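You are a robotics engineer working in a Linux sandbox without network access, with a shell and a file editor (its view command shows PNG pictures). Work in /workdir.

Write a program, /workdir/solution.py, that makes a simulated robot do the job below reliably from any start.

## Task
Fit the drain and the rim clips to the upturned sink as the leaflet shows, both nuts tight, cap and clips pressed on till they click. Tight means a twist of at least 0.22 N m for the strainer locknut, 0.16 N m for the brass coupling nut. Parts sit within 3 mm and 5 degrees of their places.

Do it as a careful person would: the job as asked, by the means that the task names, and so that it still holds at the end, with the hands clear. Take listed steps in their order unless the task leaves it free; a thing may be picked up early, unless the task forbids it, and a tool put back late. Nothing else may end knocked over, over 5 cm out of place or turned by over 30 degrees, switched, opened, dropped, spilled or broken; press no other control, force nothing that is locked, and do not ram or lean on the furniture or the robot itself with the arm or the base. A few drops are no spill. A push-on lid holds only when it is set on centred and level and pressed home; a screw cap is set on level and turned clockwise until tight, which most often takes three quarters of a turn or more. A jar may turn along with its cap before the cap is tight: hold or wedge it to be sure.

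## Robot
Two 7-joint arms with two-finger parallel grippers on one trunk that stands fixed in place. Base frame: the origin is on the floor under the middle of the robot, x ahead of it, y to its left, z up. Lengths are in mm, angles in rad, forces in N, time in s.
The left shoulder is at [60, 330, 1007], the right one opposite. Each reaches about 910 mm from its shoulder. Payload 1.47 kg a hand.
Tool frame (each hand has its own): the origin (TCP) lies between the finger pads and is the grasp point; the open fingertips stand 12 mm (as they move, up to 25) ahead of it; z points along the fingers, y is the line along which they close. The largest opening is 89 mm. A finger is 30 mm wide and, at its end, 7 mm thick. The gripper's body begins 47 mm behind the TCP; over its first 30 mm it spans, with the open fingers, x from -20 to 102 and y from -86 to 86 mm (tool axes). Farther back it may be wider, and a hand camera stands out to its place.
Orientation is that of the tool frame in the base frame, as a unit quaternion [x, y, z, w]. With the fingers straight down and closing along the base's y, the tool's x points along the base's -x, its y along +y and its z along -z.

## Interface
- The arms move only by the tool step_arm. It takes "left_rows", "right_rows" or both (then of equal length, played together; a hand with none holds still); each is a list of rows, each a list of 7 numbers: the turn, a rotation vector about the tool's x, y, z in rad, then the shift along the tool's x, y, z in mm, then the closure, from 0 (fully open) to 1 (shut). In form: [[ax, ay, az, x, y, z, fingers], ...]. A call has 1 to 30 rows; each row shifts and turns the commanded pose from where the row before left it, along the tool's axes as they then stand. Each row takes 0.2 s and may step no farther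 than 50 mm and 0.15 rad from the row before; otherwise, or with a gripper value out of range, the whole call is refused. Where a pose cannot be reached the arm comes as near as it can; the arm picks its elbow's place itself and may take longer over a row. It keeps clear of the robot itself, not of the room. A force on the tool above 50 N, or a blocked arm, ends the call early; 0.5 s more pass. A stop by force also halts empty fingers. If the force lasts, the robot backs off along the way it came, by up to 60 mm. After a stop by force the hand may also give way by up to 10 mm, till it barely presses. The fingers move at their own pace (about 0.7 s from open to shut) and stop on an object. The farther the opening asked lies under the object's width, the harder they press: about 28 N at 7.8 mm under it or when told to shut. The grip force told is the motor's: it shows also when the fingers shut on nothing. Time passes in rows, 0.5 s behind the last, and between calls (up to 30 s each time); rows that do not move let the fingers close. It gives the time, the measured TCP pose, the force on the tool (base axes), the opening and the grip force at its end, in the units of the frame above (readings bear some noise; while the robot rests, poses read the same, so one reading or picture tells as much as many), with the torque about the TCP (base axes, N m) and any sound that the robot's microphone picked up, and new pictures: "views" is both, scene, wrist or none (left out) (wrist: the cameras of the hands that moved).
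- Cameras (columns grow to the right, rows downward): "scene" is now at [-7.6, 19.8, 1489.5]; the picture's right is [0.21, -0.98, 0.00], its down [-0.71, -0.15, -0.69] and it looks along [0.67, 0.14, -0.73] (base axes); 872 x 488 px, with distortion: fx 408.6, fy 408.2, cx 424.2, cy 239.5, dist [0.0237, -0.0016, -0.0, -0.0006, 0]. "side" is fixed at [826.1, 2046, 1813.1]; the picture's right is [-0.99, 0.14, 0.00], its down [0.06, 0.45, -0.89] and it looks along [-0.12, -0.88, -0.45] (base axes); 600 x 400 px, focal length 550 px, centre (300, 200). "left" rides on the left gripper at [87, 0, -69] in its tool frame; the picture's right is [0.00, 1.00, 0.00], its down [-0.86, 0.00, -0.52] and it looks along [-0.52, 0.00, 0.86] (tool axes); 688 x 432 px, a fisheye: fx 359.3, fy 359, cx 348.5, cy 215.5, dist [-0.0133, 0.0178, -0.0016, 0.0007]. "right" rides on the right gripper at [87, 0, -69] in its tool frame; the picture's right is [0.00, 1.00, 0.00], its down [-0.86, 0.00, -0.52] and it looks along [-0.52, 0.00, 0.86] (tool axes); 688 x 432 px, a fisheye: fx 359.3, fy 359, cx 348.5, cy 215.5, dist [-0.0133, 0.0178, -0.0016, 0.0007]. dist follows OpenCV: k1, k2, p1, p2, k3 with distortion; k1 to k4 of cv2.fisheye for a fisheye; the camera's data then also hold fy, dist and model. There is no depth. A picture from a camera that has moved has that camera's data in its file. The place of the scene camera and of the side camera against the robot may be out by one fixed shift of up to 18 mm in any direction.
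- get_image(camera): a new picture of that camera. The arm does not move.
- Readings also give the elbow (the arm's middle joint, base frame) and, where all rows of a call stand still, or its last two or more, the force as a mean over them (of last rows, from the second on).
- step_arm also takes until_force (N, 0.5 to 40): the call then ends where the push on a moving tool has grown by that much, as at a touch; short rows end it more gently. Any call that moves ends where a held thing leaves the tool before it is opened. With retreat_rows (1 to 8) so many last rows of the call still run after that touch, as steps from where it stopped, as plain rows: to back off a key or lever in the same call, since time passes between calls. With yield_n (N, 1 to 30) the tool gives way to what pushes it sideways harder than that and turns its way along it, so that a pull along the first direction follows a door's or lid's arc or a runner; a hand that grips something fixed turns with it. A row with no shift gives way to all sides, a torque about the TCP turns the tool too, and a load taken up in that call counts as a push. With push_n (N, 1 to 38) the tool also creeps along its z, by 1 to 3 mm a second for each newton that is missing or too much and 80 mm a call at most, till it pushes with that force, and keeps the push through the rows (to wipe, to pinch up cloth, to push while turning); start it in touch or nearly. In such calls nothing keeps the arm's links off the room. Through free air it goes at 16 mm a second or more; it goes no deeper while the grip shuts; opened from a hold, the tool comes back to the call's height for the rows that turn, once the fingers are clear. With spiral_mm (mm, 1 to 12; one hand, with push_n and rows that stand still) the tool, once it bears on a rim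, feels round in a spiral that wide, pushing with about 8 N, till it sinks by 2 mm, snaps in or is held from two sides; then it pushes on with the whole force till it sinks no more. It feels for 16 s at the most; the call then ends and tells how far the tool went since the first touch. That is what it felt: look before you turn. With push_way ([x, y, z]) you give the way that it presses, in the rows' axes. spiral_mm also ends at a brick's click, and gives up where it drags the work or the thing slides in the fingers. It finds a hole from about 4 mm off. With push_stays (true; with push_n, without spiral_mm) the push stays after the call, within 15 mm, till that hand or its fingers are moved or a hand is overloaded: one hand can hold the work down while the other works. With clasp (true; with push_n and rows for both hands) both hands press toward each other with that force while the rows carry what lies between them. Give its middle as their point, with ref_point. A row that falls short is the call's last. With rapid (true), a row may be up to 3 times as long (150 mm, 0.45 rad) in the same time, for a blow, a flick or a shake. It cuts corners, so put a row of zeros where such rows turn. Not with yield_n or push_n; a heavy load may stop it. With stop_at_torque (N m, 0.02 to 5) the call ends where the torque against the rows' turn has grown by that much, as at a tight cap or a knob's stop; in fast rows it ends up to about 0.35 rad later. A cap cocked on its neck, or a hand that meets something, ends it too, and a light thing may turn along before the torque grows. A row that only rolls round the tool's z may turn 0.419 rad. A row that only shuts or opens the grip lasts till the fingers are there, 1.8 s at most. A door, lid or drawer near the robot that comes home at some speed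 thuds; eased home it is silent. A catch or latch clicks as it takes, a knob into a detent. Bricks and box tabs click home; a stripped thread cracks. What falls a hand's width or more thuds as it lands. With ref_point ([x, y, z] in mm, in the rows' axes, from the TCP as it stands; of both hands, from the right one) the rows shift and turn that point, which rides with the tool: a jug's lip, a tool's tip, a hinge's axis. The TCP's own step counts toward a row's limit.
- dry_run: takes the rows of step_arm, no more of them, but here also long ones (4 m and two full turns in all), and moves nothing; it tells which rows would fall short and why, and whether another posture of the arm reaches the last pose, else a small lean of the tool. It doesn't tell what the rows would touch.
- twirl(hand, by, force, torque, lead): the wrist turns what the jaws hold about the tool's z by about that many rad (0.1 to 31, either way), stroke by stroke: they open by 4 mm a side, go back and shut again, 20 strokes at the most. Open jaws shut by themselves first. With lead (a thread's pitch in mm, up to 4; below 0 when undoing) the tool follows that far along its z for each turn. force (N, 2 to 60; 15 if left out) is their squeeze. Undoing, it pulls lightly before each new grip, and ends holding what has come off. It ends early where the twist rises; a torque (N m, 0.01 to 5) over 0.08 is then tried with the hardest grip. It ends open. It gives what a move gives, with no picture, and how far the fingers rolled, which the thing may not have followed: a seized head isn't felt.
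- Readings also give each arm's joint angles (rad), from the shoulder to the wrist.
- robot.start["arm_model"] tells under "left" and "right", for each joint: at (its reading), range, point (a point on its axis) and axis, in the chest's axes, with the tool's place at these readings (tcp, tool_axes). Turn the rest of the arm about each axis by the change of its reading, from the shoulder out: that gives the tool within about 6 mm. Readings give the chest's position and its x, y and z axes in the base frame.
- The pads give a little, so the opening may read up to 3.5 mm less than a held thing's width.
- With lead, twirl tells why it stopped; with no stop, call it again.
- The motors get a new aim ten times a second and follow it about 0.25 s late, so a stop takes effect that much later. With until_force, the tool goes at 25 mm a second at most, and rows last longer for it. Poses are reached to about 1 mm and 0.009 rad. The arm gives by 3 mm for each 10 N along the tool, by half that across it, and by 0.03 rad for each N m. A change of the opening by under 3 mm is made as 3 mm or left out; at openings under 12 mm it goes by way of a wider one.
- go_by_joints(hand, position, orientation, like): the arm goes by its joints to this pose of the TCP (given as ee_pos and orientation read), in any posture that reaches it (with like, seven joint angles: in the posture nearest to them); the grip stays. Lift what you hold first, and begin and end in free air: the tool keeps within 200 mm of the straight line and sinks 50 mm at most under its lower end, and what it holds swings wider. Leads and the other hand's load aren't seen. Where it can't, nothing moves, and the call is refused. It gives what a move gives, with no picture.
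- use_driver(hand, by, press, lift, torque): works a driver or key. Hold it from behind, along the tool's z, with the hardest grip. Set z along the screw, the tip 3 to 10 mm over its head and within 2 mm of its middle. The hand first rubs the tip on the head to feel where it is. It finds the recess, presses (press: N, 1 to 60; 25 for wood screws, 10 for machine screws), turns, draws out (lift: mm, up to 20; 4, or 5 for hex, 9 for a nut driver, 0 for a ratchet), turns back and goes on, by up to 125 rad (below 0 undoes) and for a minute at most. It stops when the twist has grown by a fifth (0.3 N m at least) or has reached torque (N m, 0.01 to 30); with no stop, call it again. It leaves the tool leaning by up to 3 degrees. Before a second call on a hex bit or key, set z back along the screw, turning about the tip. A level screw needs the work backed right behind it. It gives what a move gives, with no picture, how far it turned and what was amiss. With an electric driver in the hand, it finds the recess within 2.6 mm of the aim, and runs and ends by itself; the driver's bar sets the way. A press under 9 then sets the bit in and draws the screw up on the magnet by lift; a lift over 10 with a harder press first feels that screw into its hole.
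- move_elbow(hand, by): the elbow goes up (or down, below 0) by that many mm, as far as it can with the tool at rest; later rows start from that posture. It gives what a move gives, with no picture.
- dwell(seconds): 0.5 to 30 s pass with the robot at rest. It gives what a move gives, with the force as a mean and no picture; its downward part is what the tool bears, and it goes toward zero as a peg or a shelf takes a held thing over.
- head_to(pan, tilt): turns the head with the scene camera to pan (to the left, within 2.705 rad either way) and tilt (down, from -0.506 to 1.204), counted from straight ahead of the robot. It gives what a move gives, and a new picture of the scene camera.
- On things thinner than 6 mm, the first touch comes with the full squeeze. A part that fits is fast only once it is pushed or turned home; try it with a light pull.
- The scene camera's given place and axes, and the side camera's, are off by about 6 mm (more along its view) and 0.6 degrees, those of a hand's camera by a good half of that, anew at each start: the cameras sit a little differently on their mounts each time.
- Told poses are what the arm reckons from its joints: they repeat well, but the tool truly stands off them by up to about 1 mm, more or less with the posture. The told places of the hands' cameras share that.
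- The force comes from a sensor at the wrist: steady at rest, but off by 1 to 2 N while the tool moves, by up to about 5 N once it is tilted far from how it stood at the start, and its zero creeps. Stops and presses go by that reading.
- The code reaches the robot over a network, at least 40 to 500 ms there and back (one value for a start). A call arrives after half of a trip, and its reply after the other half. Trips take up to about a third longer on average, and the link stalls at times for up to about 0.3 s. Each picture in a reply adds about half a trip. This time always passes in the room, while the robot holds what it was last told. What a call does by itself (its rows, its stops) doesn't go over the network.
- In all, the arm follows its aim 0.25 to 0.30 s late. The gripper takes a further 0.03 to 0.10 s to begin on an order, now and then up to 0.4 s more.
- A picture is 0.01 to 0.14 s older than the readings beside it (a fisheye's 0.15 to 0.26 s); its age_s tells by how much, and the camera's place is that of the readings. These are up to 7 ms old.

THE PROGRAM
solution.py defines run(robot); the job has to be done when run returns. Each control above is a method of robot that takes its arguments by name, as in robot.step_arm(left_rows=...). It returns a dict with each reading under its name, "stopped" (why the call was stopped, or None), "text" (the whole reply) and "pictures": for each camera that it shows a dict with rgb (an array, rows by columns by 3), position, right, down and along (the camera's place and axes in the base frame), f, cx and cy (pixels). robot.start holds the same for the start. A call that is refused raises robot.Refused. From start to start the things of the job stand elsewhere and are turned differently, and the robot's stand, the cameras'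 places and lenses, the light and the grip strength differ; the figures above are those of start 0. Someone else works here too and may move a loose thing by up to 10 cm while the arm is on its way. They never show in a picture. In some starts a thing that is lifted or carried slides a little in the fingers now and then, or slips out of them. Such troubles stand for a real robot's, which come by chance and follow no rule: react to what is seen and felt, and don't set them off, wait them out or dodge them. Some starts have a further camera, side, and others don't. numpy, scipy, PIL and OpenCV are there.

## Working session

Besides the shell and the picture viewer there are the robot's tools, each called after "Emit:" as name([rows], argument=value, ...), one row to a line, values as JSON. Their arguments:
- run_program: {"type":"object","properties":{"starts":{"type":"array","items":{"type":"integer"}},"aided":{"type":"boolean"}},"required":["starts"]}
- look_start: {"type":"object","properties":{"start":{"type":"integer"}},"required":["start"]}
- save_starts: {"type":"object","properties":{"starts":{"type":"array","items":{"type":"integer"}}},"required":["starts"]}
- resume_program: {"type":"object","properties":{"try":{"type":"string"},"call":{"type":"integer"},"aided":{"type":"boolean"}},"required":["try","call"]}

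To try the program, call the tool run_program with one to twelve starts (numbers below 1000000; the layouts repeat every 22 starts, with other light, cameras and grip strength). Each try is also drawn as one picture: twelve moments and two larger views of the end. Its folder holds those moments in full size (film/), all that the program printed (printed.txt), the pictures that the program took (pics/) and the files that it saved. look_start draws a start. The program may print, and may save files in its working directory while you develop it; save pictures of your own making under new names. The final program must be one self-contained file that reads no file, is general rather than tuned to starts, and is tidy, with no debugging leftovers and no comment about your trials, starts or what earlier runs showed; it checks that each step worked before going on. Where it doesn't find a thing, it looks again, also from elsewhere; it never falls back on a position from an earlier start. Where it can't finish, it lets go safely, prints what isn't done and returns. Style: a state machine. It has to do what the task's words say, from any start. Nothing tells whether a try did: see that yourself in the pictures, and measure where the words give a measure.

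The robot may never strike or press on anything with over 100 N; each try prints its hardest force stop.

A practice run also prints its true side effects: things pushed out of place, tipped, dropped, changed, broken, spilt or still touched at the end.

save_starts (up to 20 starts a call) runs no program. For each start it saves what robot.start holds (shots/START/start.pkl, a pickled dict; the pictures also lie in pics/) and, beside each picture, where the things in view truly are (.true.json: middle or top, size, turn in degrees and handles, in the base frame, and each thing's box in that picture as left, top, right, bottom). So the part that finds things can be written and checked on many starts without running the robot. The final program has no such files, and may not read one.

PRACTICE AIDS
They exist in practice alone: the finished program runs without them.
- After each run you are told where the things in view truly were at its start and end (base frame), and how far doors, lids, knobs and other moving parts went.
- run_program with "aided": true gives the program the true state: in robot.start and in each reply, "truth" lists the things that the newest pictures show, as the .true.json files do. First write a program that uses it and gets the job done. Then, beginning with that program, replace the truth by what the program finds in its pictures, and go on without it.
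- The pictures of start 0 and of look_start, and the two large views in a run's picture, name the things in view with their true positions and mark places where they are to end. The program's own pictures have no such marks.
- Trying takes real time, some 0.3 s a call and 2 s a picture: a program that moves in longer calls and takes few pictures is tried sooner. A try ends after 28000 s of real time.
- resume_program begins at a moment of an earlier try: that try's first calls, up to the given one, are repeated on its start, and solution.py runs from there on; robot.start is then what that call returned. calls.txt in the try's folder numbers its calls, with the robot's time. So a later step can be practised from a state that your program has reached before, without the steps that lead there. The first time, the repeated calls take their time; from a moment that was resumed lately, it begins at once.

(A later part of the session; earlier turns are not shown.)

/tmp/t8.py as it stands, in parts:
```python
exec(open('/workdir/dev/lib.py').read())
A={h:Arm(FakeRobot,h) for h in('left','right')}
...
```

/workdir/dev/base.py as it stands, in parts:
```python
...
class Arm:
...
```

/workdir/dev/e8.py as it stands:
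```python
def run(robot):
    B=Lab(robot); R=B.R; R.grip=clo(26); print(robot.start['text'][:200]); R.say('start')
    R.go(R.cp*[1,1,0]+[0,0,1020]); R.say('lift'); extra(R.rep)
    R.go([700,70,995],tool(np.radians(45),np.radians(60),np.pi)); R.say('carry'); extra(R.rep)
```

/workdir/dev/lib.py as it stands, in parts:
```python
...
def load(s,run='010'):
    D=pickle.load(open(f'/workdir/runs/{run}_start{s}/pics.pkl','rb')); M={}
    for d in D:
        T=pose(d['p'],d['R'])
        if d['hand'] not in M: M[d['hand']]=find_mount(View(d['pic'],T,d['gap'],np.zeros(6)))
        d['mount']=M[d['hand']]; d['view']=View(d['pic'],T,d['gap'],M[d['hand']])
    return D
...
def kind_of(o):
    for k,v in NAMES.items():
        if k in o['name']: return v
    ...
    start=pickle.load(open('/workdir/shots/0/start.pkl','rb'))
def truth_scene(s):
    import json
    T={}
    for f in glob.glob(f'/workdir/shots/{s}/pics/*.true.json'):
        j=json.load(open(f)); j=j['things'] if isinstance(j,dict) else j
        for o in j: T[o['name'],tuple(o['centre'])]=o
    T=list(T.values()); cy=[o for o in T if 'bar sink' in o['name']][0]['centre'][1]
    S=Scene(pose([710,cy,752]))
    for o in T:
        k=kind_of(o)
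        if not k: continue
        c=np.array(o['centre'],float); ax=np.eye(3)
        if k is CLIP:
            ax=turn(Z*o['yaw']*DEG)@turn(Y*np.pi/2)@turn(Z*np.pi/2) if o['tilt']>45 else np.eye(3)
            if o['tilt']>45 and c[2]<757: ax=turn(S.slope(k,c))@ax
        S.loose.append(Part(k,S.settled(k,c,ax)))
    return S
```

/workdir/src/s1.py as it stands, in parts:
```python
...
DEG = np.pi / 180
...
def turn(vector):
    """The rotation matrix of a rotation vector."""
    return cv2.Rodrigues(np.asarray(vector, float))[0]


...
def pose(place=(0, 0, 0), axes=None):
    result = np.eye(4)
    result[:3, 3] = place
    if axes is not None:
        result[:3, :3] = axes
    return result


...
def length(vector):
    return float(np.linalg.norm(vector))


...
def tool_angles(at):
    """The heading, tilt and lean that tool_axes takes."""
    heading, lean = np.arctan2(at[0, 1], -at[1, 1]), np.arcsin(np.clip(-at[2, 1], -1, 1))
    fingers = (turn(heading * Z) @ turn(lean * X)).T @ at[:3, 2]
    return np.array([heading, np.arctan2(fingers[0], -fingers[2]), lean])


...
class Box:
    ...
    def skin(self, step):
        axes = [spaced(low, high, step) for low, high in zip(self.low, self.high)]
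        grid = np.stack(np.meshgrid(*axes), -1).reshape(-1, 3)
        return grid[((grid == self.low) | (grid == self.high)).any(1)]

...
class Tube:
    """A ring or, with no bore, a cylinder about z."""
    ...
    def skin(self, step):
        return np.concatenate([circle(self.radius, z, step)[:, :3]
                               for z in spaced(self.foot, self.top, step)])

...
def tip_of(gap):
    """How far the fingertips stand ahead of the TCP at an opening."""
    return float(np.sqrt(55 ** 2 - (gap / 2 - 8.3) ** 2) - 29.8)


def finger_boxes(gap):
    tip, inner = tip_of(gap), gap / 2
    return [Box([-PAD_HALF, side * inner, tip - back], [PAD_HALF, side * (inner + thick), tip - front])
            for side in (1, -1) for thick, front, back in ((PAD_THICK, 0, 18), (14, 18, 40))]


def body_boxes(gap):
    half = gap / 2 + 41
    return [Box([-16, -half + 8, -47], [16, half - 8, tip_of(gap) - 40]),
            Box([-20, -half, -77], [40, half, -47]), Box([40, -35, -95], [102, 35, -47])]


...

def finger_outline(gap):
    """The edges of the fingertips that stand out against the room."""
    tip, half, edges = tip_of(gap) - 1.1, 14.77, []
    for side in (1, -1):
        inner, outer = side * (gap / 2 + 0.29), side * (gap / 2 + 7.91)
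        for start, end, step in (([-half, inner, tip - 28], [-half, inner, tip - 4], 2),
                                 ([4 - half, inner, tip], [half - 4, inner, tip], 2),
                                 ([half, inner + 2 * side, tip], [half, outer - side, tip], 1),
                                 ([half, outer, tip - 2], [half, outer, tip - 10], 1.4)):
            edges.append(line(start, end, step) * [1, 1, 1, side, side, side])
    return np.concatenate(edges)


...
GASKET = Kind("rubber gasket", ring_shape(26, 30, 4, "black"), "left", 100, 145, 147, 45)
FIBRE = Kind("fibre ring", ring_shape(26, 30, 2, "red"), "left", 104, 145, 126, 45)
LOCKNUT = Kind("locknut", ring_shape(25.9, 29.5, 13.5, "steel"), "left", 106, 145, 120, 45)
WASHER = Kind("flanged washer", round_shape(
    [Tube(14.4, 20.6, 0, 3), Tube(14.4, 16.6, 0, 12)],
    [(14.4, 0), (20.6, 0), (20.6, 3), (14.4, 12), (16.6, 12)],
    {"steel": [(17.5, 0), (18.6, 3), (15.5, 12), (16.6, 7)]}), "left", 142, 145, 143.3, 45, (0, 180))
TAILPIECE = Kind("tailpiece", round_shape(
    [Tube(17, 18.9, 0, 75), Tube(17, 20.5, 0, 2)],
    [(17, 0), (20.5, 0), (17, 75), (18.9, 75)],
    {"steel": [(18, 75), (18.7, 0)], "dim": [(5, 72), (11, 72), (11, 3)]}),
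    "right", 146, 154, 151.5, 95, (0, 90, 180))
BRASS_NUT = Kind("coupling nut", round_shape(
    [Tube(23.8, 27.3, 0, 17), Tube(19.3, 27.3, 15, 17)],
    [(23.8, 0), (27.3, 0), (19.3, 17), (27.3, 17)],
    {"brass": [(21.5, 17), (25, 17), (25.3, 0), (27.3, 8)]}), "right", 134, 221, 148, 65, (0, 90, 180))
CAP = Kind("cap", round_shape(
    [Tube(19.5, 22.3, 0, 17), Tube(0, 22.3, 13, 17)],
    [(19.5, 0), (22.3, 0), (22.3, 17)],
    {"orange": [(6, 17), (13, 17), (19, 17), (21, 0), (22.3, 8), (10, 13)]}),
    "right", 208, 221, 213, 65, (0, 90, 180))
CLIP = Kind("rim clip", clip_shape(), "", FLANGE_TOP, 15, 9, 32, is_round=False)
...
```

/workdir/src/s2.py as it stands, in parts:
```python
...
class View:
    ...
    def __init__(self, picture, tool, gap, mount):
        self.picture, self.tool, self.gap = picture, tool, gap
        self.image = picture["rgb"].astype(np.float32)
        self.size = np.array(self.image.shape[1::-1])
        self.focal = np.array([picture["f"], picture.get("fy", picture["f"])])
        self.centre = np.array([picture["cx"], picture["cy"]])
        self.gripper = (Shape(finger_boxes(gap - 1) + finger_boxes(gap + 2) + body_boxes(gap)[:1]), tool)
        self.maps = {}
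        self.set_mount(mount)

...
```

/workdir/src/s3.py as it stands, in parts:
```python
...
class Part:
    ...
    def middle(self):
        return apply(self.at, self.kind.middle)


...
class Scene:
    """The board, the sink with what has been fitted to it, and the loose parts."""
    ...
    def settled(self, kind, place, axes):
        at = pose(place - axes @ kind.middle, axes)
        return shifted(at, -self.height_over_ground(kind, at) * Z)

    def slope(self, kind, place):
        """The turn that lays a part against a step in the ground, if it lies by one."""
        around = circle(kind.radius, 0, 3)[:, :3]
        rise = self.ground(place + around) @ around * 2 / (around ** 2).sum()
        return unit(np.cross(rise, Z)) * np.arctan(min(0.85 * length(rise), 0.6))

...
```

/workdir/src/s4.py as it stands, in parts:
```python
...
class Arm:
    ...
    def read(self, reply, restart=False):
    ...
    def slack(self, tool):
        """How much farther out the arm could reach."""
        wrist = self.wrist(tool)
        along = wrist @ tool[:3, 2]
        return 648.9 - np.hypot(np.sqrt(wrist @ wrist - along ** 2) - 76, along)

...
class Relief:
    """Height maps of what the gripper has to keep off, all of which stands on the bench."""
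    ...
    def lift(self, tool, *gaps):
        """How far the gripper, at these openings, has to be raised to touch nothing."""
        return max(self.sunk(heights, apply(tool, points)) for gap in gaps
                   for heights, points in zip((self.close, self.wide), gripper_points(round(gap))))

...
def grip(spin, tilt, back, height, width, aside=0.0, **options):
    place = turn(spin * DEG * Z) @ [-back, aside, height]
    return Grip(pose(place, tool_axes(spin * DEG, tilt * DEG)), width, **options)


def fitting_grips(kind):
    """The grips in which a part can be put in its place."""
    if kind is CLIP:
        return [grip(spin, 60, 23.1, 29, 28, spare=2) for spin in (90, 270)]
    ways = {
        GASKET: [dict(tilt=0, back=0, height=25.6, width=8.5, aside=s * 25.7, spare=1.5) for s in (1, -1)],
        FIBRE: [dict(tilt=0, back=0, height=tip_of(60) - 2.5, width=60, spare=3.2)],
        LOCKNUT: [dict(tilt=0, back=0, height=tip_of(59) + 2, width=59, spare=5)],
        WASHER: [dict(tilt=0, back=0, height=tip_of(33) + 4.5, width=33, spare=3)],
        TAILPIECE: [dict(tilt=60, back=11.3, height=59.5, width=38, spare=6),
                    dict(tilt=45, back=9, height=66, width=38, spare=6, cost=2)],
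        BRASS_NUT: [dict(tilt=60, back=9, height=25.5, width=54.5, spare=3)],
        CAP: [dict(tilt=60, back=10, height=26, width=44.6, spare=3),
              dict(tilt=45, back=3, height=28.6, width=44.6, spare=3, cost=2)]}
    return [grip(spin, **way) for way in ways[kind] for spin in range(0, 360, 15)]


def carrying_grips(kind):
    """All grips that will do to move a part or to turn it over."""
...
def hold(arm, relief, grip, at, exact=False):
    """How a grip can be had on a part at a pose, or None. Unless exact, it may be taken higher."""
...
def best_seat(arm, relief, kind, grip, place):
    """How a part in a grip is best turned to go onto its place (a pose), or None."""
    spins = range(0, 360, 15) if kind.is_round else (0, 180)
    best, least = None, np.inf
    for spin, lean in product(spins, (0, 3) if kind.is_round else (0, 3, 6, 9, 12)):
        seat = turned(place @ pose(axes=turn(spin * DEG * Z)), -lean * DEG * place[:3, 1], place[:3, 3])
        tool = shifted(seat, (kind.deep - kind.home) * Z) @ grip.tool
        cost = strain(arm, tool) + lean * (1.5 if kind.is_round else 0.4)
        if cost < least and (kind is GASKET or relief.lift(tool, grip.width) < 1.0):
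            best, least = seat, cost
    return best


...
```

```bash
cd /workdir; cat dev/base.py; cat dev/e7.py
```

```text
import numpy as np, cv2
from scipy.spatial.transform import Rotation as Rot
np.set_printoptions(precision=2, suppress=True, linewidth=200)
DOWN = np.diag([-1.0, 1.0, -1.0])
def rz(a): return Rot.from_rotvec([0,0,a]).as_matrix()
def ry(a): return Rot.from_rotvec([0,a,0]).as_matrix()
def rx(a): return Rot.from_rotvec([a,0,0]).as_matrix()
class Arm:
    def __init__(s, robot, hand):
        s.r=robot; s.h=hand; s.grip=0.0; s.read(robot.start); s.sync()
    def sync(s): s.cp=s.p.copy(); s.cR=s.R.copy()
    def read(s, rep):
        h=s.h; s.rep=rep
        s.p=np.array(rep[h+'_ee_pos'],float); s.R=Rot.from_quat(rep[h+'_orientation']).as_matrix()
        s.f=np.array(rep[h+'_contact_force']); s.t=np.array(rep[h+'_wrist_torque']); s.gap=rep[h+'_finger_gap']; s.ff=rep[h+'_finger_force']
        s.q=np.array(rep[h+'_joint angles'])
        if rep['stopped'] or 'commanded pose is now' in rep['text']: s.sync()
        return rep
    def rows(s,p,R,step=45,turn=0.14,grip=None):
        g=s.grip if grip is None else grip
        rv=Rot.from_matrix(s.cR.T@R).as_rotvec(); d=np.asarray(p,float)-s.cp
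        n=int(max(1,np.ceil(np.linalg.norm(d)/step),np.ceil(np.linalg.norm(rv)/turn)))
        out=[]
        for i in range(n):
            Ri=s.cR@Rot.from_rotvec(rv*i/n).as_matrix()
            out.append([*map(float,rv/n),*map(float,Ri.T@d/n),float(g)])
        return out
    def go(s,p,R=None,step=45,turn=0.14,grip=None,**kw):
        R=s.cR if R is None else R
        rows=s.rows(p,R,step,turn,grip); s.cp=np.array(p,float); s.cR=R
        if grip is not None: s.grip=grip
        while rows:
            a,rows=rows[:30],rows[30:]
            k=dict(kw)
            if rows: k.pop('views',None)
            rep=s.read(s.r.step_arm(**{s.h+'_rows':a},**k))
            if rep['stopped']: break
        return rep
    def say(s,tag=''):
        print(tag,s.h[0],'p',s.p,'e',s.p-s.cp,logr(s.R@s.cR.T)*1000,'f',s.f,'t',s.t,'gap',s.gap,'ff',s.ff,*(['q',s.q] if 'q' in tag else []),'STOP' if s.rep['stopped'] else '','T',s.rep['time_s'])
    def pic(s):
        return s.r.get_image(camera=s.h)['pictures'][s.h]
CAMP=np.array([87,0,-69.]); CAMA=np.array([-0.516,0,0.857])
def look_pose(target,R,dist):
    cam=np.asarray(target,float)-R@CAMA*dist
    return cam-R@CAMP
def rotv(v):
    a=np.linalg.norm(v)
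    if a<1e-12: return np.eye(3)
    x,y,z=v/a; K=np.array([[0,-z,y],[z,0,-x],[-y,x,0]]); return np.eye(3)+np.sin(a)*K+(1-np.cos(a))*K@K
def logr(R): return Rot.from_matrix(R).as_rotvec()
class Kin:
    def __init__(s,start,hand):
        m=start['arm_model'][hand]; c=np.array(start['chest position'])
        s.q0=np.array(m['at']); s.lim=np.array(m['range']); s.pt=np.array(m['point'])+c
        s.ax=np.array(m['axis']); s.ax/=np.linalg.norm(s.ax,axis=1)[:,None]
        s.tcp=np.array(m['tcp'])+c; s.R0=np.array(m['tool_axes']).T
        s.sh=s.pt[0]; s.sg=s.ax[0][2]
    def fk(s,q):
        R=np.eye(3); t=np.zeros(3); P=[];A=[]
        for i in range(7):
            P.append(R@s.pt[i]+t); A.append(R@s.ax[i])
            Ri=rotv(s.ax[i]*(q[i]-s.q0[i])); t=t+R@(s.pt[i]-Ri@s.pt[i]); R=R@Ri
        return R@s.tcp+t,R@s.R0,np.array(P),np.array(A)
    def ik(s,p,R,q,it=60,margin=0.03):
        q=np.array(q,float)
        for _ in range(it):
            pc,Rc,P,A=s.fk(q); e=np.r_[p-pc,200*logr(R@Rc.T)]
            if np.linalg.norm(e)<0.2: break
            J=np.r_[np.cross(A,pc-P).T,200*A.T]
            free=np.ones(7)
            for k in range(2):
                Jf=J*free; dq=Jf.T@np.linalg.solve(Jf@Jf.T+100*np.eye(6),e)
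                bad=((q<=s.lim[:,0]+margin)&(dq<0))|((q>=s.lim[:,1]-margin)&(dq>0))
                if not bad.any(): break
                free[bad]=0
            dq*=min(1,0.4/np.abs(dq).max()) if np.abs(dq).max()>0 else 1
            q=np.clip(q+dq,s.lim[:,0]+margin,s.lim[:,1]-margin)
        return q,np.linalg.norm(e)
    def slack(s,p,R):
        d=np.asarray(p)-247*R[:,2]-s.sh; a=d@R[:,2]; b=np.sqrt(d@d-a*a)
        return 648.9-np.hypot(b-76,a)
    def natural(s,p,R):
        d=np.asarray(p)-247*R[:,2]-s.sh; az=np.arctan2(d[1],d[0]); best=None
        for q7 in (-2,0,2):
            q,e=s.ik(np.asarray(p,float),R,[az*s.sg,0.5,0,1.4,0,0.9,q7])
            c=e*10+abs(q[2])+abs(q[4])+abs(q[0]-az*s.sg)
            if best is None or c<best[0]: best=(c,q,e)
        return best[1:]
def tool(az,tilt=0.0,roll=0.0):
    """fingers point down, leaning so that they point toward azimuth az by tilt; roll 0: camera on the side the fingers come from"""
    return rz(az)@ry(-tilt)@DOWN@rz(roll)
import pickle
class Lab:
    def __init__(s,robot):
        s.r=robot; s.L=Arm(robot,'left'); s.R=Arm(robot,'right'); s.pics=[]
        st=robot.start
        if 'arm_model' not in st: st=pickle.loads(START)
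        s.L.k=Kin(st,'left'); s.R.k=Kin(st,'right')
    def jgo(s,a,p,R,q=None):
        if q is None: q,e=a.k.natural(p,R)
        a.read(s.r.go_by_joints(hand=a.h,position=[float(v) for v in p],orientation=Rot.from_matrix(R).as_quat().tolist(),like=[float(v) for v in q]))
        a.cp=np.array(p,float); a.cR=R; a.say('jgo')
    def hold(s,a,n=3,grip=None,**kw):
        if grip is not None: a.grip=grip
        return a.read(s.r.step_arm(**{a.h+'_rows':[[0,0,0,0,0,0,float(a.grip)]]*n},**kw))
    def snap(s,a,tag):
        rep=s.hold(a,3,views='wrist'); s.pics.append(dict(tag=tag,hand=a.h,pic=rep['pictures'][a.h],p=a.p.copy(),R=a.R.copy(),gap=a.gap,rep={k:v for k,v in rep.items() if k!='pictures'})); a.say(tag)
    def save(s): pickle.dump(s.pics,open('pics.pkl','wb'))
def look(target,az,tilt,dist,roll=0):
    R=tool(np.radians(az),np.radians(tilt),np.radians(roll)); return look_pose(target,R,dist),R
START=b'\x80\x04\x95\xed\x06\x00\x00\x00\x00\x00\x00}\x94(\x8c\tarm_model\x94}\x94(\x8c\x04left\x94}\x94(\x8c\x02at\x94]\x94(G\xbf\xee\xdbv\xb3\xbb\x83\xcfG\xbf\xe6\x8a\x86\xd7\x1f6&G?\xe1e\xbe\xa0\xba\x1fKG@\x01~\r\xed(\x8c\xe7G?\xd5\xbc\xa9i\x1au\xcdG?\xf9Zp\x8e\xdeT\xb5G@\x04\xe6\xee\xb7\x02`-e\x8c\x05range\x94]\x94(]\x94(G\xc0\x08oD\x91)\x88\x90G@\x08oD\x91)\x88\x90e]\x94(G\xc0\x002V\xff\xc1\x15\xdfG@\x00y\xd5\xe4\xa3\x83\'e]\x94(G\xc0\x08oD\x91)\x88\x90G@\x08oD\x91)\x88\x90e]\x94(G\xbf\xaa\xce\xee\x0f<\xb3\xe5G@\tE\xbc\x01\xa3n/e]\x94(G\xc0\x08oD\x91)\x88\x90G@\x08oD\x91)\x88\x90e]\x94(G\xbf\xfa\x87i\xec,\xe4eG@\x08\xda\x80If{_e]\x94(G\xc0\x08oD\x91)\x88\x90G@\x08oD\x91)\x88\x90ee\x8c\x05point\x94]\x94(]\x94(G@N\x00\x00\x00\x00\x00\x00G@t\xa0\x00\x00\x00\x00\x00G\x00\x00\x00\x00\x00\x00\x00\x00e]\x94(G@N\x00\x00\x00\x00\x00\x00G@t\xa0\x00\x00\x00\x00\x00G\x00\x00\x00\x00\x00\x00\x00\x00e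]\x94(G\xc0H\x19\x99\x99\x99\x99\x9aG@e\xc333333G@k\xe6fffffe]\x94(G\xc0\x19333333G@gVfffffG@o\x89\x99\x99\x99\x99\x9ae]\x94(G@r\xdb33333G@u\x08\x00\x00\x00\x00\x00G@t\x99\x99\x99\x99\x99\x9ae]\x94(G@r\xdb33333G@u\x08\x00\x00\x00\x00\x00G@t\x99\x99\x99\x99\x99\x9ae]\x94(G@v\xf333333G@wnfffffG@m\x10\x00\x00\x00\x00\x00ee\x8c\x04axis\x94]\x94(]\x94(G\x00\x00\x00\x00\x00\x00\x00\x00G\x00\x00\x00\x00\x00\x00\x00\x00G\xbf\xf0\x00\x00\x00\x00\x00\x00e]\x94(G\xbf\xeaJ\x8c\x15L\x98_G?\xe2=p\xa3\xd7\n=G\x00\x00\x00\x00\x00\x00\x00\x00e]\x94(G?\xd7\xa0\xf9\tk\xb9\x8cG?\xe1\x06\xf6\x94Fs\x82G\xbf\xe8a|\x1b\xdaQ\x1ae]\x94(G\xbf\xde\x9f\xbev\xc8\xb49G?\xe9\xf9rGE8\xefG?\xd5p\xa3\xd7\n=qe]\x94(G\xbf\xeb\xa2\x9cw\x9akQG\xbf\xe0 \xc4\x9b\xa5\xe3TG\xbf\x89e+\xd3\xc3a\x13e]\x94(G\xbf\xe0!\x96R\xbd<6G?\xeb\xa2\x9cw\x9akQG?_!-w1\x8f\xc5e]\x94(G?b\x05\xbc\x01\xa3n/G\xbfM}\xbfH\x7f\xcb\x92G?\xf0\x00\x00\x00\x00\x00\x00ee\x8c\x06slides\x94]\x94(\x89\x89\x89\x89\x89\x89\x89e\x8c\x03tcp\x94]\x94(G@v\xec\xcc\xcc\xcc\xcc\xcdG@wp\x00\x00\x00\x00\x00G@T\xac\xcc\xcc\xcc\xcc\xcde\x8c\ttool_axes\x94]\x94(]\x94(G\xbf\xf0\x00\x00\x00\x00\x00\x00G?@bM\xd2\xf1\xa9\xfcG?b\x05\xbc\x01\xa3n/e]\x94(G?@bM\xd2\xf1\xa9\xfcG?\xf0\x00\x00\x00\x00\x00\x00G?M}\xbfH\x7f\xcb\x92e]\x94(G\xbfb\x05\xbc\x01\xa3n/G?M}\xbfH\x7f\xcb\x92G\xbf\xf0\x00\x00\x00\x00\x00\x00eeu\x8c\x05right\x94}\x94(h\x05]\x94(G?\xe0\x14P\xef\xdc\x9cNG?\xc42"\x91\xfb?\xa7G?\xca\xb7\xfe\x08\xae\xfb+G?\xf8bb\xcb\xa72\xdfG\xbf\xa0\xe4\x10\xb60\xa9\x15G?\xf7i\x98J\x0eA\x0bG\xc0\x03m\xd5\x90\xc0\xad\x04eh\x07]\x94(]\x94(G\xc0\x08oD\x91)\x88\x90G@\x08oD\x91)\x88\x90e]\x94(G\xc0\x002V\xff\xc1\x15\xdfG@\x00y\xd5\xe4\xa3\x83\'e]\x94(G\xc0\x08oD\x91)\x88\x90G@\x08oD\x91)\x88\x90e]\x94(G\xbf\xaa\xce\xee\x0f<\xb3\xe5G@\tE\xbc\x01\xa3n/e]\x94(G\xc0\x08oD\x91)\x88\x90G@\x08oD\x91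)\x88\x90e]\x94(G\xbf\xfa\x87i\xec,\xe4eG@\x08\xda\x80If{_e]\x94(G\xc0\x08oD\x91)\x88\x90G@\x08oD\x91)\x88\x90eeh\x10]\x94(]\x94(G@N\x00\x00\x00\x00\x00\x00G\xc0t\xa0\x00\x00\x00\x00\x00G\x00\x00\x00\x00\x00\x00\x00\x00e]\x94(G@N\x00\x00\x00\x00\x00\x00G\xc0t\xa0\x00\x00\x00\x00\x00G\x00\x00\x00\x00\x00\x00\x00\x00e]\x94(G@Y\x19\x99\x99\x99\x99\x9aG\xc0s<\xcc\xcc\xcc\xcc\xcdG@r\x16fffffe]\x94(G@as33333G\xc0q\x1efffffG@q\x94\xcc\xcc\xcc\xcc\xcde]\x94(G@yT\xcc\xcc\xcc\xcc\xcdG\xc0G\xe6fffffG@t\x18\x00\x00\x00\x00\x00e]\x94(G@yT\xcc\xcc\xcc\xcc\xcdG\xc0G\xe6fffffG@t\x18\x00\x00\x00\x00\x00e]\x94(G@|\xec\xcc\xcc\xcc\xcc\xcdG?\xfeffffffG@l\x10\x00\x00\x00\x00\x00eeh\x19]\x94(]\x94(G\x00\x00\x00\x00\x00\x00\x00\x00G\x00\x00\x00\x00\x00\x00\x00\x00G?\xf0\x00\x00\x00\x00\x00\x00e]\x94(G\xbf\xde\xd4,<\x9e\xec\xc0G?\xec\x0bx\x03F\xdc]G\x00\x00\x00\x00\x00\x00\x00\x00e]\x94(G?\xc1\xa0\'RT`\xaaG?\xb3a\x13@N\xa4\xa9G?\xef\x9akP\xb0\xf2|e]\x94(G\xbf\xe4\xd0\xe5`A\x897G?\xe8H\x16\xf0\x06\x8d\xb9G?\xa0\xb0\xf2{\xb2\xfe\xc5e]\x94(G?\xe8\x14z\xe1G\xae\x14G?\xe4\xcaW\xa7\x86\xc2\'G\xbf\xbb\x85\x1e\xb8Q\xeb\x85e]\x94(G\xbf\xe4\xe9x\xd4\xfd\xf3\xb6G?\xe88\x86YJ\xf4\xf1G\xbf*6\xe2\xeb\x1cC-e]\x94(G\x00\x00\x00\x00\x00\x00\x00\x00G\xbf*6\xe2\xeb\x1cC-G\xbf\xf0\x00\x00\x00\x00\x00\x00eeh"]\x94(\x89\x89\x89\x89\x89\x89\x89eh$]\x94(G@|\xec\xcc\xcc\xcc\xcc\xcdG?\xfc\xcc\xcc\xcc\xcc\xcc\xcdG@R\xac\xcc\xcc\xcc\xcc\xcdeh&]\x94(]\x94(G\xbf\xf0\x00\x00\x00\x00\x00\x00G?J6\xe2\xeb\x1cC-G\x00\x00\x00\x00\x00\x00\x00\x00e]\x94(G?J6\xe2\xeb\x1cC-G?\xf0\x00\x00\x00\x00\x00\x00G\xbf*6\xe2\xeb\x1cC-e]\x94(G\x00\x00\x00\x00\x00\x00\x00\x00G\xbf*6\xe2\xeb\x1cC-G\xbf\xf0\x00\x00\x00\x00\x00\x00eeuu\x8c\x0echest position\x94]\x94(G\xbf\xb9\x99\x99\x99\x99\x99\x9aG?\xb9\x99\x99\x99\x99\x99\x9aG@\x8fx\x00\x00\x00\x00\x00eu.'
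def tip(g): return np.sqrt(55**2-(g/2-8.3)**2)-29.8
def clo(g): return float(np.clip(1-g/88.8,0,1))
def truth(rep,*names,near=None):
    t=rep.get('truth') or []
    if isinstance(t,dict): t=t.get('things',[])
    for o in t:
        if any(n in o['name'] for n in names) and (near is None or np.linalg.norm(np.array(o['centre'])-near)<70): print('    truth',o['name'],o['centre'],o.get('yaw'),o.get('tilt'),o.get('foot_top_z'))
def extra(rep):
    skip=('time_s','left_','right_','chest','head pan','truth')
    for l in rep['text'].split('\n'):
        if not l.startswith(skip) and 'joints allow' not in l : print('    >',l[:300])
d=np.radians; Z=np.array([0,0,1.])
def fine(B,a,p,T):
    p=np.array(p,float); a.go(p,T); B.hold(a,1); e=p-a.p
    if np.abs(e).max()>0.5: a.go(a.cp+e,T)
def find(rep,name):
    t=[o for o in rep.get('truth',[]) if name in o['name']]
    return t[0] if t else None
def aim(target,az,tilt,dist,up=7):
    R=tool(d(az),d(tilt),np.pi); a=d(31.06-up); v=R@[-np.sin(a),0,np.cos(a)]
    return np.asarray(target,float)-v*dist-R@CAMP,R
def survey(B):
    seen={}
    for a,y in((B.L,400),(B.R,-140)):
        B.jgo(a,*aim([700,y,752],0,31,380))
    for a in(B.L,B.R): B.snap(a,'survey')
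    for a,y in((B.L,480),(B.R,-220)):
        a.go(*aim([660,y,752],0,15,340)); B.snap(a,'survey')
    for p in B.pics:
        for o in p['rep']['truth']: seen[o['name'],tuple(o['centre'])]=o
    return list(seen.values())
def clips(B,things):
    for o in things:
        if 'clip' not in o['name']: continue
        c=np.array(o['centre']); a=B.L if c[1]>130 else B.R; v=c-a.k.sh; az=np.degrees(np.arctan2(v[1],v[0]))
        for tilt,dist in((25,190),(55,200)):
            p,T=aim(c,az,tilt,dist); tl=[t for t in things if 'chrome' in t['name']]
            if tl and np.linalg.norm((tl[0]['centre']-p)[:2])<130: p,T=aim(c,az,tilt,dist+50)
            if np.abs(p[1]-130)<260: p,T=aim(c,az,tilt,dist+50)
            a.go(p,T); B.snap(a,'clip'); B.pics[-1]['thing']=o
        a.go(a.cp*[1,1,0]+Z*960)
def press(B,a,fmax,depth=99,step=3):
    p0,R0,f0=a.p.copy(),a.R.copy(),a.f.copy()
    for i in range(20):
        f=a.f-f0; c=a.cp+np.r_[(p0-a.p)[:2]*0.8+0.3*f[:2],-step]
        a.go(c,Rot.from_rotvec(0.7*logr(R0@a.R.T)).as_matrix()@a.cR); f=a.f-f0
        print('   press',a.p-p0,f,a.cp-p0,logr(a.R@R0.T)*1000,'snap' if 'snap' in a.rep['text'] else '')
        if 'heard' in a.rep['text'] or f[2]>fmax or p0[2]-a.p[2]>depth or a.rep['stopped']: break
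    ok='snap' in a.rep['text']; a.go(a.p.copy(),R0); return ok
def wind(B,a,c,n,da):
    B.hold(a,2); t0,f0,R0=a.t.copy(),a.f.copy(),a.R.copy()
    for i in range(n):
        Q=rz(-da); a.go(c+Q@(a.cp-c),Q@a.cR); t=(a.t-t0+np.cross(a.p-c,a.f-f0)/1000)[2]
        print('   wind %.3f torque %.2f'%(logr(a.R@R0.T)[2],t),a.f-f0,a.gap,a.ff,'HEARD '+a.rep['text'].split('heard')[1][:20] if 'heard' in a.rep['text'] else '')
def rings(B,cy):
    L=B.L; T=tool(d(180)); c=np.array([590,cy+215,0]); dr=np.array([710,cy,0]); off=np.array([0,26,760.7+25.2])
    L.go(c+Z*900,T); B.snap(L,'pre gasket'); L.go(c+off+Z*45,T,grip=clo(20)); B.snap(L,'pre gasket'); fine(B,L,c+off,T); B.hold(L,1,1.)
    L.go(c+off+Z*160,T,step=25); L.go(dr+off+Z*160,T,step=30); L.go(dr+off+Z*148); B.snap(L,'over gasket')
    L.go(dr+off+Z*138.5,T,step=3); B.hold(L,1,clo(20)); L.go(dr+Z*940,grip=clo(53.5)); B.snap(L,'gasket dropped'); truth(L.rep,'gasket')
    for az in(180,90):
        L.go(dr+Z*(885+tip(53.5)),tool(d(az))); L.go(dr+Z*(853+tip(53.5)),step=5,until_force=5); print('tips',L.p[2]-tip(53.5)); extra(L.rep)
        L.go(dr+Z*930,grip=clo(53.5)); B.snap(L,'gasket pushed'); truth(L.rep,'gasket')
    for name,xy,zt,z0,dia in(('fiber',(590,cy+307),757.5,760,60),('locknut',(685,cy+215),762,760,59)):
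        c=np.array([*xy,0]); z=zt+tip(dia)
        L.go(L.cp*[1,1,0]+Z*945); L.go(c+Z*945,T,grip=clo(78)); L.go(c+Z*(z+50)); B.snap(L,'pre '+name); fine(B,L,c+Z*z,T); B.hold(L,1,clo(dia-10)); L.say('grip')
        L.go(c+Z*945); L.go(dr+Z*945); fine(B,L,dr+[0.7,0.7,z-z0+906],T); B.snap(L,'over '+name)
        L.go(L.cp-Z*55,step=5,until_force=4); print('bottom',L.p[2]-z+z0)
        if name=='locknut':
            for k in range(5):
                L.read(B.r.twirl(hand='left',by=12,force=20,torque=0.3,lead=2)); L.sync(); L.say('twirl'); extra(L.rep)
                if 'rose' in L.rep['text']: break
            B.snap(L,'twirled'); truth(L.rep,'locknut','gasket','fiber'); B.hold(L,1,clo(45)); wind(B,L,L.p.copy(),22,0.03); L.go(L.p.copy(),L.R.copy())
        B.hold(L,1,clo(75)); L.go(dr+Z*935,T); B.snap(L,name+' on'); truth(L.rep,name,'gasket')
def tube(B,cy,ew,et,mode,nut):
    L,R=B.L,B.R; T=tool(d(180)); dr=np.array([710,cy,0.]); c=np.array([685,cy+307,0]); z=764.5+tip(33)
    L.go(dr+Z*945,T); B.snap(L,'drain'); L.go(c+Z*945); L.go(c+Z*(z+45),T,grip=clo(52)); B.snap(L,'pre washer'); fine(B,L,c+Z*z,T); B.hold(L,1,clo(20))
    L.go(c+Z*945); L.go(dr+Z*945); fine(B,L,dr+[*ew,z+143],T); B.snap(L,'over washer')
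    L.go(L.cp-Z*13,step=2,until_force=3); print('washer bottom',L.p[2]-z+760,L.p-dr); extra(L.rep)
    if L.p[2]-z+760>896:
        if mode=='spiral': B.hold(L,3,push_n=8,spiral_mm=3); extra(L.rep); L.say('spiral')
        else:
            for k in range(5):
                B.hold(L,2); t0,f0=L.t.copy(),L.f.copy(); p0=L.p.copy(); L.go(L.cp-Z*4); B.hold(L,2); t,f=L.t-t0,L.f-f0; arm=np.array([-t[1],t[0]])/f[2]*1000
                print('  feel',f,t,'arm',arm,L.p[2]-z+760)
                if L.p[2]-z+760<896: break
                L.go(p0+Z*1.5); L.go(L.cp-np.r_[arm/np.linalg.norm(arm)*0.8,0]); L.go(L.cp-Z*7,step=2,until_force=3); print('washer bottom',L.p[2]-z+760,L.p-dr)
                if L.p[2]-z+760<896: break
    print('washer bottom',L.p[2]-z+760)
    B.hold(L,1,clo(50)); L.go(dr+Z*945); B.snap(L,'washer on'); truth(L.rep,'washer'); L.go([560,cy+250,1000],T,grip=0)
    Tp=tool(d(60),d(60),np.pi); Td=tool(d(45),d(60),np.pi)
    R.go(dr+Z*970-13*Td[:,2],Td); B.snap(R,'washer'); dr=np.array([*find(R.rep,'washer')['centre'][:2],0]); R.go([560,cy-330,1000],Tp)
    def fetch(name,zg,dia):
        G=np.array([*[o for o in B.things if name in o['name']][0]['centre'][:2],zg])-13*Tp[:,2]
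        R.go(G-Tp[:,2]*45+[0,0,90],Tp,grip=clo(dia+24)); R.go(G-Tp[:,2]*45,Tp); B.snap(R,'pre '+name); R.go(G,Tp,step=15); B.hold(R,1,clo(dia-12)); R.say('grip')
        R.go(G*[1,1,0]+[0,0,1020],Tp)
        return lambda zb: dr+Z*(zb+zg-752)-13*Td[:,2]
    at=fetch('chrome',805,38); R.go(at(935),Td); fine(B,R,at(911)+[*et,0],Td); B.snap(R,'over tail'); truth(R.rep,'tail','washer')
    R.go(R.cp-Z*15,step=2,until_force=3); print('tail bottom',R.p-at(0)); press(B,R,38,9.5); print('tail bottom',R.p-at(0))
    B.hold(R,1,clo(62)); B.snap(R,'tail on'); truth(R.rep,'tail','washer'); R.go(R.p-Td[:,2]*60,Td); R.go([560,cy-280,1000],Tp)
    if not nut: return
    dr=np.array([*find(B.pics[-1]['rep'],'chrome')['centre'][:2],0])
    at=fetch('brass',771,55); R.go(at(1000),Td); fine(B,R,at(980),Td); B.snap(R,'over brass'); truth(R.rep,'tail','brass')
    R.go(R.cp-Z*95,Td,step=5,until_force=4); print('nut bottom',R.p-at(0))
    if (R.p-at(0))[2]>905: B.hold(R,3,push_n=6,spiral_mm=3,push_way=(R.R.T@-Z).tolist()); extra(R.rep); R.sync(); R.go(R.cp*[1,1,0]+Z*at(890),step=5,until_force=4); print('nut bottom',R.p-at(0))
    B.hold(R,1,clo(75)); B.snap(R,'brass on'); truth(R.rep,'brass'); R.go(R.p-Td[:,2]*60,Td); R.go([520,-280,1000],Tp)
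    S=lambda az: tool(d(az),d(60),np.pi); c=dr+Z*906
    B.jgo(L,c-S(-20)[:,2]*110,S(-20)); B.snap(L,'pre stroke'); L.go(c-S(-20)[:,2]*13,S(-20),step=20,grip=clo(70))
    def arc(a0,a1,n,dz,g,**kw):
        up=S(0).T@Z; rows=[[*map(float,up*d(a1-a0)/n),*map(float,up*dz/n),g]]*n
        L.grip=g; L.cR=S(a1); L.cp=c+[0,0,dz]-L.cR[:,2]*13
        L.read(B.r.step_arm(left_rows=rows,ref_point=[0,0,13.],**kw))
    az=-20
    for k in range(16):
        arc(az,55,int(np.ceil((55-az)/24)),0,clo(68),rapid=True); B.hold(L,1,clo(45))
        arc(55,-90,18,0,clo(45),stop_at_torque=0.3); L.say('stroke'); st=L.rep['stopped']; az=-90
        B.hold(L,1,clo(68)); c[2]-=0.8
        if st: break
        L.go(L.cp-Z*0.8)
    B.snap(L,'stroked'); truth(L.rep,'brass'); L.go(c-S(-20)[:,2]*13,S(-20),turn=0.1); B.hold(L,1,clo(45)); wind(B,L,c,22,0.03); L.go(L.p.copy(),L.R.copy()); B.hold(L,1,clo(68))
    L.go(L.p-L.R[:,2]*70); B.snap(L,'brass done'); truth(L.rep,'brass'); L.go([480,380,1000],S(-20))
    at=fetch('cap',771,45); R.go(at(990),Td); fine(B,R,at(980),Td); B.snap(R,'over cap'); truth(R.rep,'tail','cap')
    R.go(R.cp-Z*25,step=2,until_force=3); print('cap bottom',R.p-at(0)); press(B,R,42); print('cap bottom',R.p-at(0))
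    B.hold(R,1,clo(65)); B.snap(R,'cap on'); truth(R.rep,'tail','cap'); R.go(R.p-Td[:,2]*60,Td)
def clip(B,cy,dx,lean,inhand):
    R=B.R; T=tool(d(90),d(60),np.pi); c=np.array([685,cy-307,752.]); Q=ry(-d(lean))
    B.jgo(R,[600,cy-390,950],tool(d(-180)))
    off=np.array([0,-23.1,29])
    R.go(c+off-T[:,2]*30+[0,0,60],T,grip=clo(50)); R.go(c+off-T[:,2]*30,T,step=20); fine(B,R,c+off,T); B.hold(R,1,1.0); B.snap(R,'held')
    R.go(c+off+[0,0,110],T,step=20); off=Q@off; T=Q@T; tab=np.array([710+dx,cy-134,0.])
    R.go(tab+off+Z*865,T); R.go(tab+off+[0,-20,800],T); B.snap(R,'near tab'); fine(B,R,tab+off+Z*772,T); B.snap(R,'over tab'); base=R.cp.copy()
    for o in(0,.8,-.8,1.6,-1.6):
        R.go(base+[0,o,0]); R.go(base+[0,o,-20],step=2,until_force=4); print('   bottom',R.p-off)
        if (R.p-off)[2]<760: break
    ok=inhand and press(B,R,42)
    B.hold(R,1,clo(45)); R.go(R.p+Z*50,T,step=20); B.snap(R,'left'); truth(R.rep,'clip',near=R.p-Z*50)
    if not ok:
        T=tool(d(40),d(40),np.pi); off=-T[:,2]*25+T[:,0]*14.8
        R.go(tab+off+Z*840,T,grip=1.); fine(B,R,tab+off+Z*803,T); B.snap(R,'tips'); R.go(R.cp-Z*12,step=2,until_force=3); print('top',R.p-off); press(B,R,42)
    R.go(R.p+Z*45,T); B.hold(R,1,0); B.snap(R,'end'); truth(R.rep,'clip',near=R.p-Z*50); truth(R.rep,'bar sink')
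def shape(B):
    L,R=B.L,B.R; B.jgo(R,[520,0,1000],tool(0.,0.,np.pi))
    for az,g in((0,0),(0,clo(45)),(90,clo(45)),(90,0)):
        R.go([520,0,1000],tool(d(az),0.,np.pi),grip=g)
        if az==0 and g==0: B.jgo(L,*aim([530,0,1070],-90,90+24,260))
        B.snap(L,'shape')
def run(robot):
    B=Lab(robot); k=tuple(round(v) for v in robot.start['left_ee_pos'][:2])
    try:
        B.things=survey(B)
        job={(367,375):lambda:rings(B,130),(385,257):lambda:rings(B,80),(379,378):lambda:tube(B,130,(1.2,0.8),(0,0),'spiral',True),(347,306):lambda:tube(B,130,(-1.0,1.0),(1.0,0.7),'feel',False),
          (419,491):lambda:tube(B,180,(0,-1.5),(-0.7,1.5),'spiral',False) if 0 else shape(B),(479,416):lambda:clip(B,130,60,5,True),(332,323):lambda:clip(B,130,60,5,False),(379,264):lambda:tube(B,80,(0,-1.5),(-0.7,1.5),'spiral',False)}.get(k)
        if k not in((379,378),(367,375)): clips(B,B.things)
        if job: B.L.go([560,400,1000]); B.R.go([560,-200,1000]); print('=====JOB'); job()
    finally:
        B.save(); print('\n'*3+'.'*1500)
```

```bash
cd /workdir; python3 - <<'E'
import re
s=open('dev/lib.py').read()
s=s[:s.index('def truth_scene')]+'''def truth_things(s):
    import json
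    T={}
    for f in glob.glob(f'/workdir/shots/{s}/pics/*.true.json'):
        j=json.load(open(f)); j=j['things'] if isinstance(j,dict) else j
        for o in j: T[o['name'],tuple(o['centre'])]=o
    return list(T.values())
def truth_scene(s):
    T=truth_things(s)
    cy=([o['centre'][1] for o in T if 'board' in o['name'] or 'bar sink' in o['name']]+[o['centre'][1]-215 for o in T if kind_of(o) in(GASKET,LOCKNUT)]+[o['centre'][1]-307 for o in T if kind_of(o) in(FIBRE,WASHER)])[0]
    S=Scene(pose([710,cy,752]))
    for k,c in((GASKET,(590,215)),(FIBRE,(590,307)),(LOCKNUT,(685,215)),(WASHER,(685,307)),(CAP,(590,-215)),(BRASS_NUT,(590,-307)),(TAILPIECE,(685,-215))):
        if not any(kind_of(o) is k for o in T): S.loose.append(Part(k,S.settled(k,np.array([c[0],c[1]+cy,760.]),np.eye(3))))
    for o in T:
        k=kind_of(o)
        if not k: continue
        c=np.array(o['centre'],float); ax=np.eye(3)
        if k is CLIP:
            ax=turn(Z*o['yaw']*DEG)@turn(Y*np.pi/2)@turn(Z*np.pi/2) if o['tilt']>45 else np.eye(3)
            if o['tilt']>45 and c[2]<757: ax=turn(S.slope(k,c))@ax
        S.loose.append(Part(k,S.settled(k,c,ax)))
    return S
'''
open('dev/lib.py','w').write(s)
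s=open('src/s1.py').read()
a=s.index('def body_boxes'); b=s.index('def finger_outline')
s=s[:a]+'''def linkage_box(gap):
    return Box([-16, -gap / 2 - 33, -47], [16, gap / 2 + 33, tip_of(gap) - 40])


@lru_cache(maxsize=None)
def gripper_points(gap):
    """Points on the fingers and their links, and on the body and the wrist, in the tool frame."""
    half = gap / 2 + 41
    fingers = [box.skin(5) for box in finger_boxes(gap)] + [linkage_box(gap).skin(10)]
    body = [Box([-20, -half, -77], [40, half, -47]).skin(20), Box([40, -35, -95], [102, 35, -47]).skin(20),
            Tube(0, 52, -260, -77).skin(30)]
    return np.concatenate(fingers), np.concatenate(body)


'''+s[b:]
open('src/s1.py','w').write(s)
s=open('src/s2.py').read()
s=s.replace("body_boxes(gap)[:1]","[linkage_box(gap)]")
open('src/s2.py','w').write(s)
s=open('src/s4.py').read()
s=s.replace("(kind is GASKET or relief.lift(tool, grip.width) < 1.0)","(kind.is_round or relief.lift(tool, grip.width) < 1.0)")
s=s.replace("BRASS_NUT: [dict(tilt=60, back=9,","BRASS_NUT: [dict(tilt=60, back=11.3,")
open('src/s4.py','w').write(s)
E
python3 /tmp/t8.py "range(0,4)"; python3 - <<'E'
exec(open('/workdir/dev/lib.py').read())
for o in truth_things(0):
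    if 'clip' in o['name']: print(o)
E
```

```text
0 rub 0/0/0 c0.0 o12>-30/0/0 | fib 15/0/0 c0.0 o16>-15/0/0 | loc 0/0/0 c0.0 o16>-15/0/0 | fla 15/0/0 c0.0 o16>-15/0/0 | tai 15/60/0 c0.0 o16>30/60/0 | cou 15/60/0 c0.0 o16>30/60/0 | cap 30/60/0 c0.0 o16>30/60/0 | rim SHIFT(-31/15/0->15/15/0 [565. 495.] 0s) 15/-30/0 c0.0 o16>-90/60/9 | rim 90/-30/0 c0.6 o16>-90/60/0 | rim -113/-30/0 c1.8 o16>90/60/-6 | rim NOPLAN t3
1 rim NOPLAN | rim SHIFT(-41/0/0->15/0/0 [565. 495.] 0s) 15/-30/0 c0.0 o16>-90/60/0 | rim SHIFT(-35/0/0->15/0/0 [ 565. -245.] 0s) 15/-30/0 c0.0 o16>90/60/-6 | rim SHIFT(26/15/0->105/15/0 [ 600. -160.] 1s) -75/-30/0 c1.1 o16>90/60/0 t4
2 rim NOPLAN | rim SHIFT(-44/0/0->15/0/0 [565. 495.] 0s) 15/-30/0 c0.0 o16>-90/60/0 | rim SHIFT(-16/0/0->15/0/0 [ 565. -245.] 1s) 15/-30/0 c0.0 o16>90/60/-6 | rim 124/-30/0 c1.6 o16>90/60/0 t3
3 rim SHIFT(35/0/0->30/0/0 [567. 440.] 0s) 30/-30/0 c0.0 o16>-90/60/6 | rim 132/-30/0 c1.7 o16>-90/60/0 | rim SHIFT(80/0/0->0/0/0 [ 564. -290.] 1s) 0/-30/0 c0.0 o16>90/60/-3 | rim 154/-30/0 c2.7 o16>90/60/0 t3
{'name': 'sink rim clip', 'centre': [779.0, 425.0, 759.0], 'size': [14.0, 28.0, 42.0], 'yaw': -31.0, 'tilt': 90, 'foot_top_z': [752.0, 766.0], 'box': [368, 328, 390, 348]}
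{'name': 'sink rim clip', 'centre': [570.0, 562.0, 759.0], 'size': [14.0, 28.0, 42.0], 'yaw': 90.0, 'tilt': 73, 'foot_top_z': [740.0, 778.0], 'box': [470, 232, 490, 258]}
{'name': 'sink rim clip', 'centre': [705.0, -292.0, 759.0], 'size': [14.0, 28.0, 42.0], 'yaw': -113.0, 'tilt': 90, 'foot_top_z': [752.0, 766.0], 'box': [28, 278, 45, 296]}
{'name': 'sink rim clip', 'centre': [765.0, -134.0, 759.0], 'size': [14.0, 28.0, 42.0], 'yaw': 110.0, 'tilt': 90, 'foot_top_z': [752.0, 766.0], 'box': [87, 307, 107, 326]}
```

```bash
cd /workdir; cat > /tmp/t9.py <<'E'
exec(open('/workdir/dev/lib.py').read())
A={h:Arm(FakeRobot,h) for h in('left','right')}
ang=lambda T:'%d/%d/%d'%tuple(np.round(tool_angles(T)/DEG))
for s,c,h in((0,(765,-134),'right'),(1,(669,540),'left'),(2,(762,379),'left')):
    S=truth_scene(s); S.loose=[p for p in S.loose if p.kind is CLIP]
    p=min(S.loose,key=lambda p:length(p.middle[:2]-c)); a=A[h]; rel=Relief(S,p); print(s,p.middle)
    for g in carrying_grips(CLIP):
        tool=p.at@g.tool; _,tilt,lean=tool_angles(tool)
        if abs(lean)>35*DEG or not -50*DEG<tilt<80*DEG: continue
        hh=hold(a,rel,g,p.at)
        print('  ',ang(tool),g.width,'slack %.0f'%a.slack(tool),'lift %.1f'%rel.lift(tool,g.width+16,g.width),None if not hh else round(hh.cost,1))
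E
python3 /tmp/t9.py
```

```text
0 [ 765.  -134.   758.8]
   -70/-45/0 28 slack -50 lift 25.6 None
   -70/-30/0 28 slack -31 lift 9.4 None
   -70/-15/0 28 slack -17 lift 6.7 None
   -70/0/0 28 slack -8 lift 3.2 None
   -70/15/0 28 slack -5 lift 6.7 None
   -70/30/0 28 slack -8 lift 9.4 None
   -70/45/0 28 slack -17 lift 10.9 None
   -70/60/0 28 slack -32 lift 57.1 None
   -70/75/0 28 slack -51 lift 121.3 None
   110/-45/0 28 slack -17 lift 91.6 None
   110/-30/0 28 slack -8 lift 9.4 None
   110/-15/0 28 slack -5 lift 6.7 None
   110/0/0 28 slack -8 lift 3.2 None
   110/15/0 28 slack -17 lift 6.7 None
   110/30/0 28 slack -31 lift 9.4 None
   110/45/0 28 slack -50 lift 10.9 None
   110/60/0 28 slack -72 lift 11.2 None
   110/75/0 28 slack -95 lift 23.6 None
1 [669.  540.  758.8]
   139/-45/0 28 slack 146 lift 13.6 None
   139/-30/0 28 slack 136 lift 9.4 None
   139/-15/0 28 slack 114 lift 12.6 None
   139/0/0 28 slack 84 lift 3.2 3.1
   139/15/0 28 slack 48 lift 7.3 4.4
   139/30/0 28 slack 7 lift 9.4 None
   139/45/0 28 slack -34 lift 11.7 None
   139/60/0 28 slack -73 lift 13.6 None
   139/75/0 28 slack -108 lift 23.6 None
   -41/-45/0 28 slack -34 lift 25.6 None
   -41/-30/0 28 slack 7 lift 9.4 None
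   -41/-15/0 28 slack 48 lift 7.3 3.0
   -41/0/0 28 slack 84 lift 3.2 1.6
   -41/15/0 28 slack 114 lift 12.6 None
   -41/30/0 28 slack 136 lift 9.4 None
   -41/45/0 28 slack 146 lift 10.9 None
   -41/60/0 28 slack 146 lift 11.2 None
   -41/75/0 28 slack 134 lift 11.6 None
2 [762.  379.  758.8]
   -168/-45/0 28 slack 176 lift 33.6 None
   -168/-30/0 28 slack 145 lift 11.7 None
   -168/-15/0 28 slack 93 lift 13.8 None
   -168/0/0 28 slack 29 lift 15.4 None
   -168/15/0 28 slack -41 lift 19.0 None
   -168/30/0 28 slack -111 lift 21.7 None
   -168/45/0 28 slack -177 lift 131.6 None
   -168/60/0 28 slack -235 lift 198.0 None
   -168/75/0 28 slack -284 lift 249.8 None
   12/-45/0 28 slack -177 lift 131.6 None
   12/-30/0 28 slack -111 lift 21.7 None
   12/-15/0 28 slack -41 lift 19.0 None
   12/0/0 28 slack 29 lift 15.4 None
   12/15/0 28 slack 93 lift 13.8 None
   12/30/0 28 slack 145 lift 11.7 None
   12/45/0 28 slack 176 lift 12.9 None
   12/60/0 28 slack 182 lift 11.2 None
   12/75/0 28 slack 179 lift 31.6 None
```

```bash
cd /workdir; tail -n +8 dev/e8.py | grep -v "^def \(tip\|clo\|truth\|extra\|fine\|find\|aim\)" | tail -50 | cut -c1-260; echo ------; tail -22 dev/e9.py | cut -c1-260; ls runs | tr '\n' ' '
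```

```text
------
d=np.radians; Z=np.array([0,0,1.])
def run(robot):
    B=Lab(robot); L=B.L; dr=np.array([710,130,0.]); L.grip=clo(53.5)
    try:
        for az in(180,90):
            L.go(dr+Z*(885+tip(53.5)),tool(d(az)),grip=clo(53.5)); L.go(dr+Z*(853+tip(53.5)),step=5,until_force=3); print('tips',L.p[2]-tip(53.5))
            for f in(8,14,20,28,36):
                B.hold(L,8,push_n=f); L.sync(); L.say('push %d'%f); print('tips',L.p[2]-tip(L.gap)); extra(L.rep)
                if L.p[2]-tip(53.5)<858 and f>10: break
            L.go(L.p*[1,1,0]+Z*930); B.snap(L,'gasket pushed'); truth(L.rep,'gasket','bar sink')
    finally:
        B.save(); print('\n'*3+'.'*100)
003_start0 004_start0 005_start0 006_start0 007_start0 007_start1 007_start7 008_start0 008_start1 008_start15 008_start7 009_start0 009_start1 009_start15 009_start2 009_start3 009_start4 009_start7 010_start0 010_start1 010_start13 010_start15 010_start18 010_start2 010_start21 010_start3 010_start4 010_start5 010_start7 010_start8 011_start8 012_start0 
```

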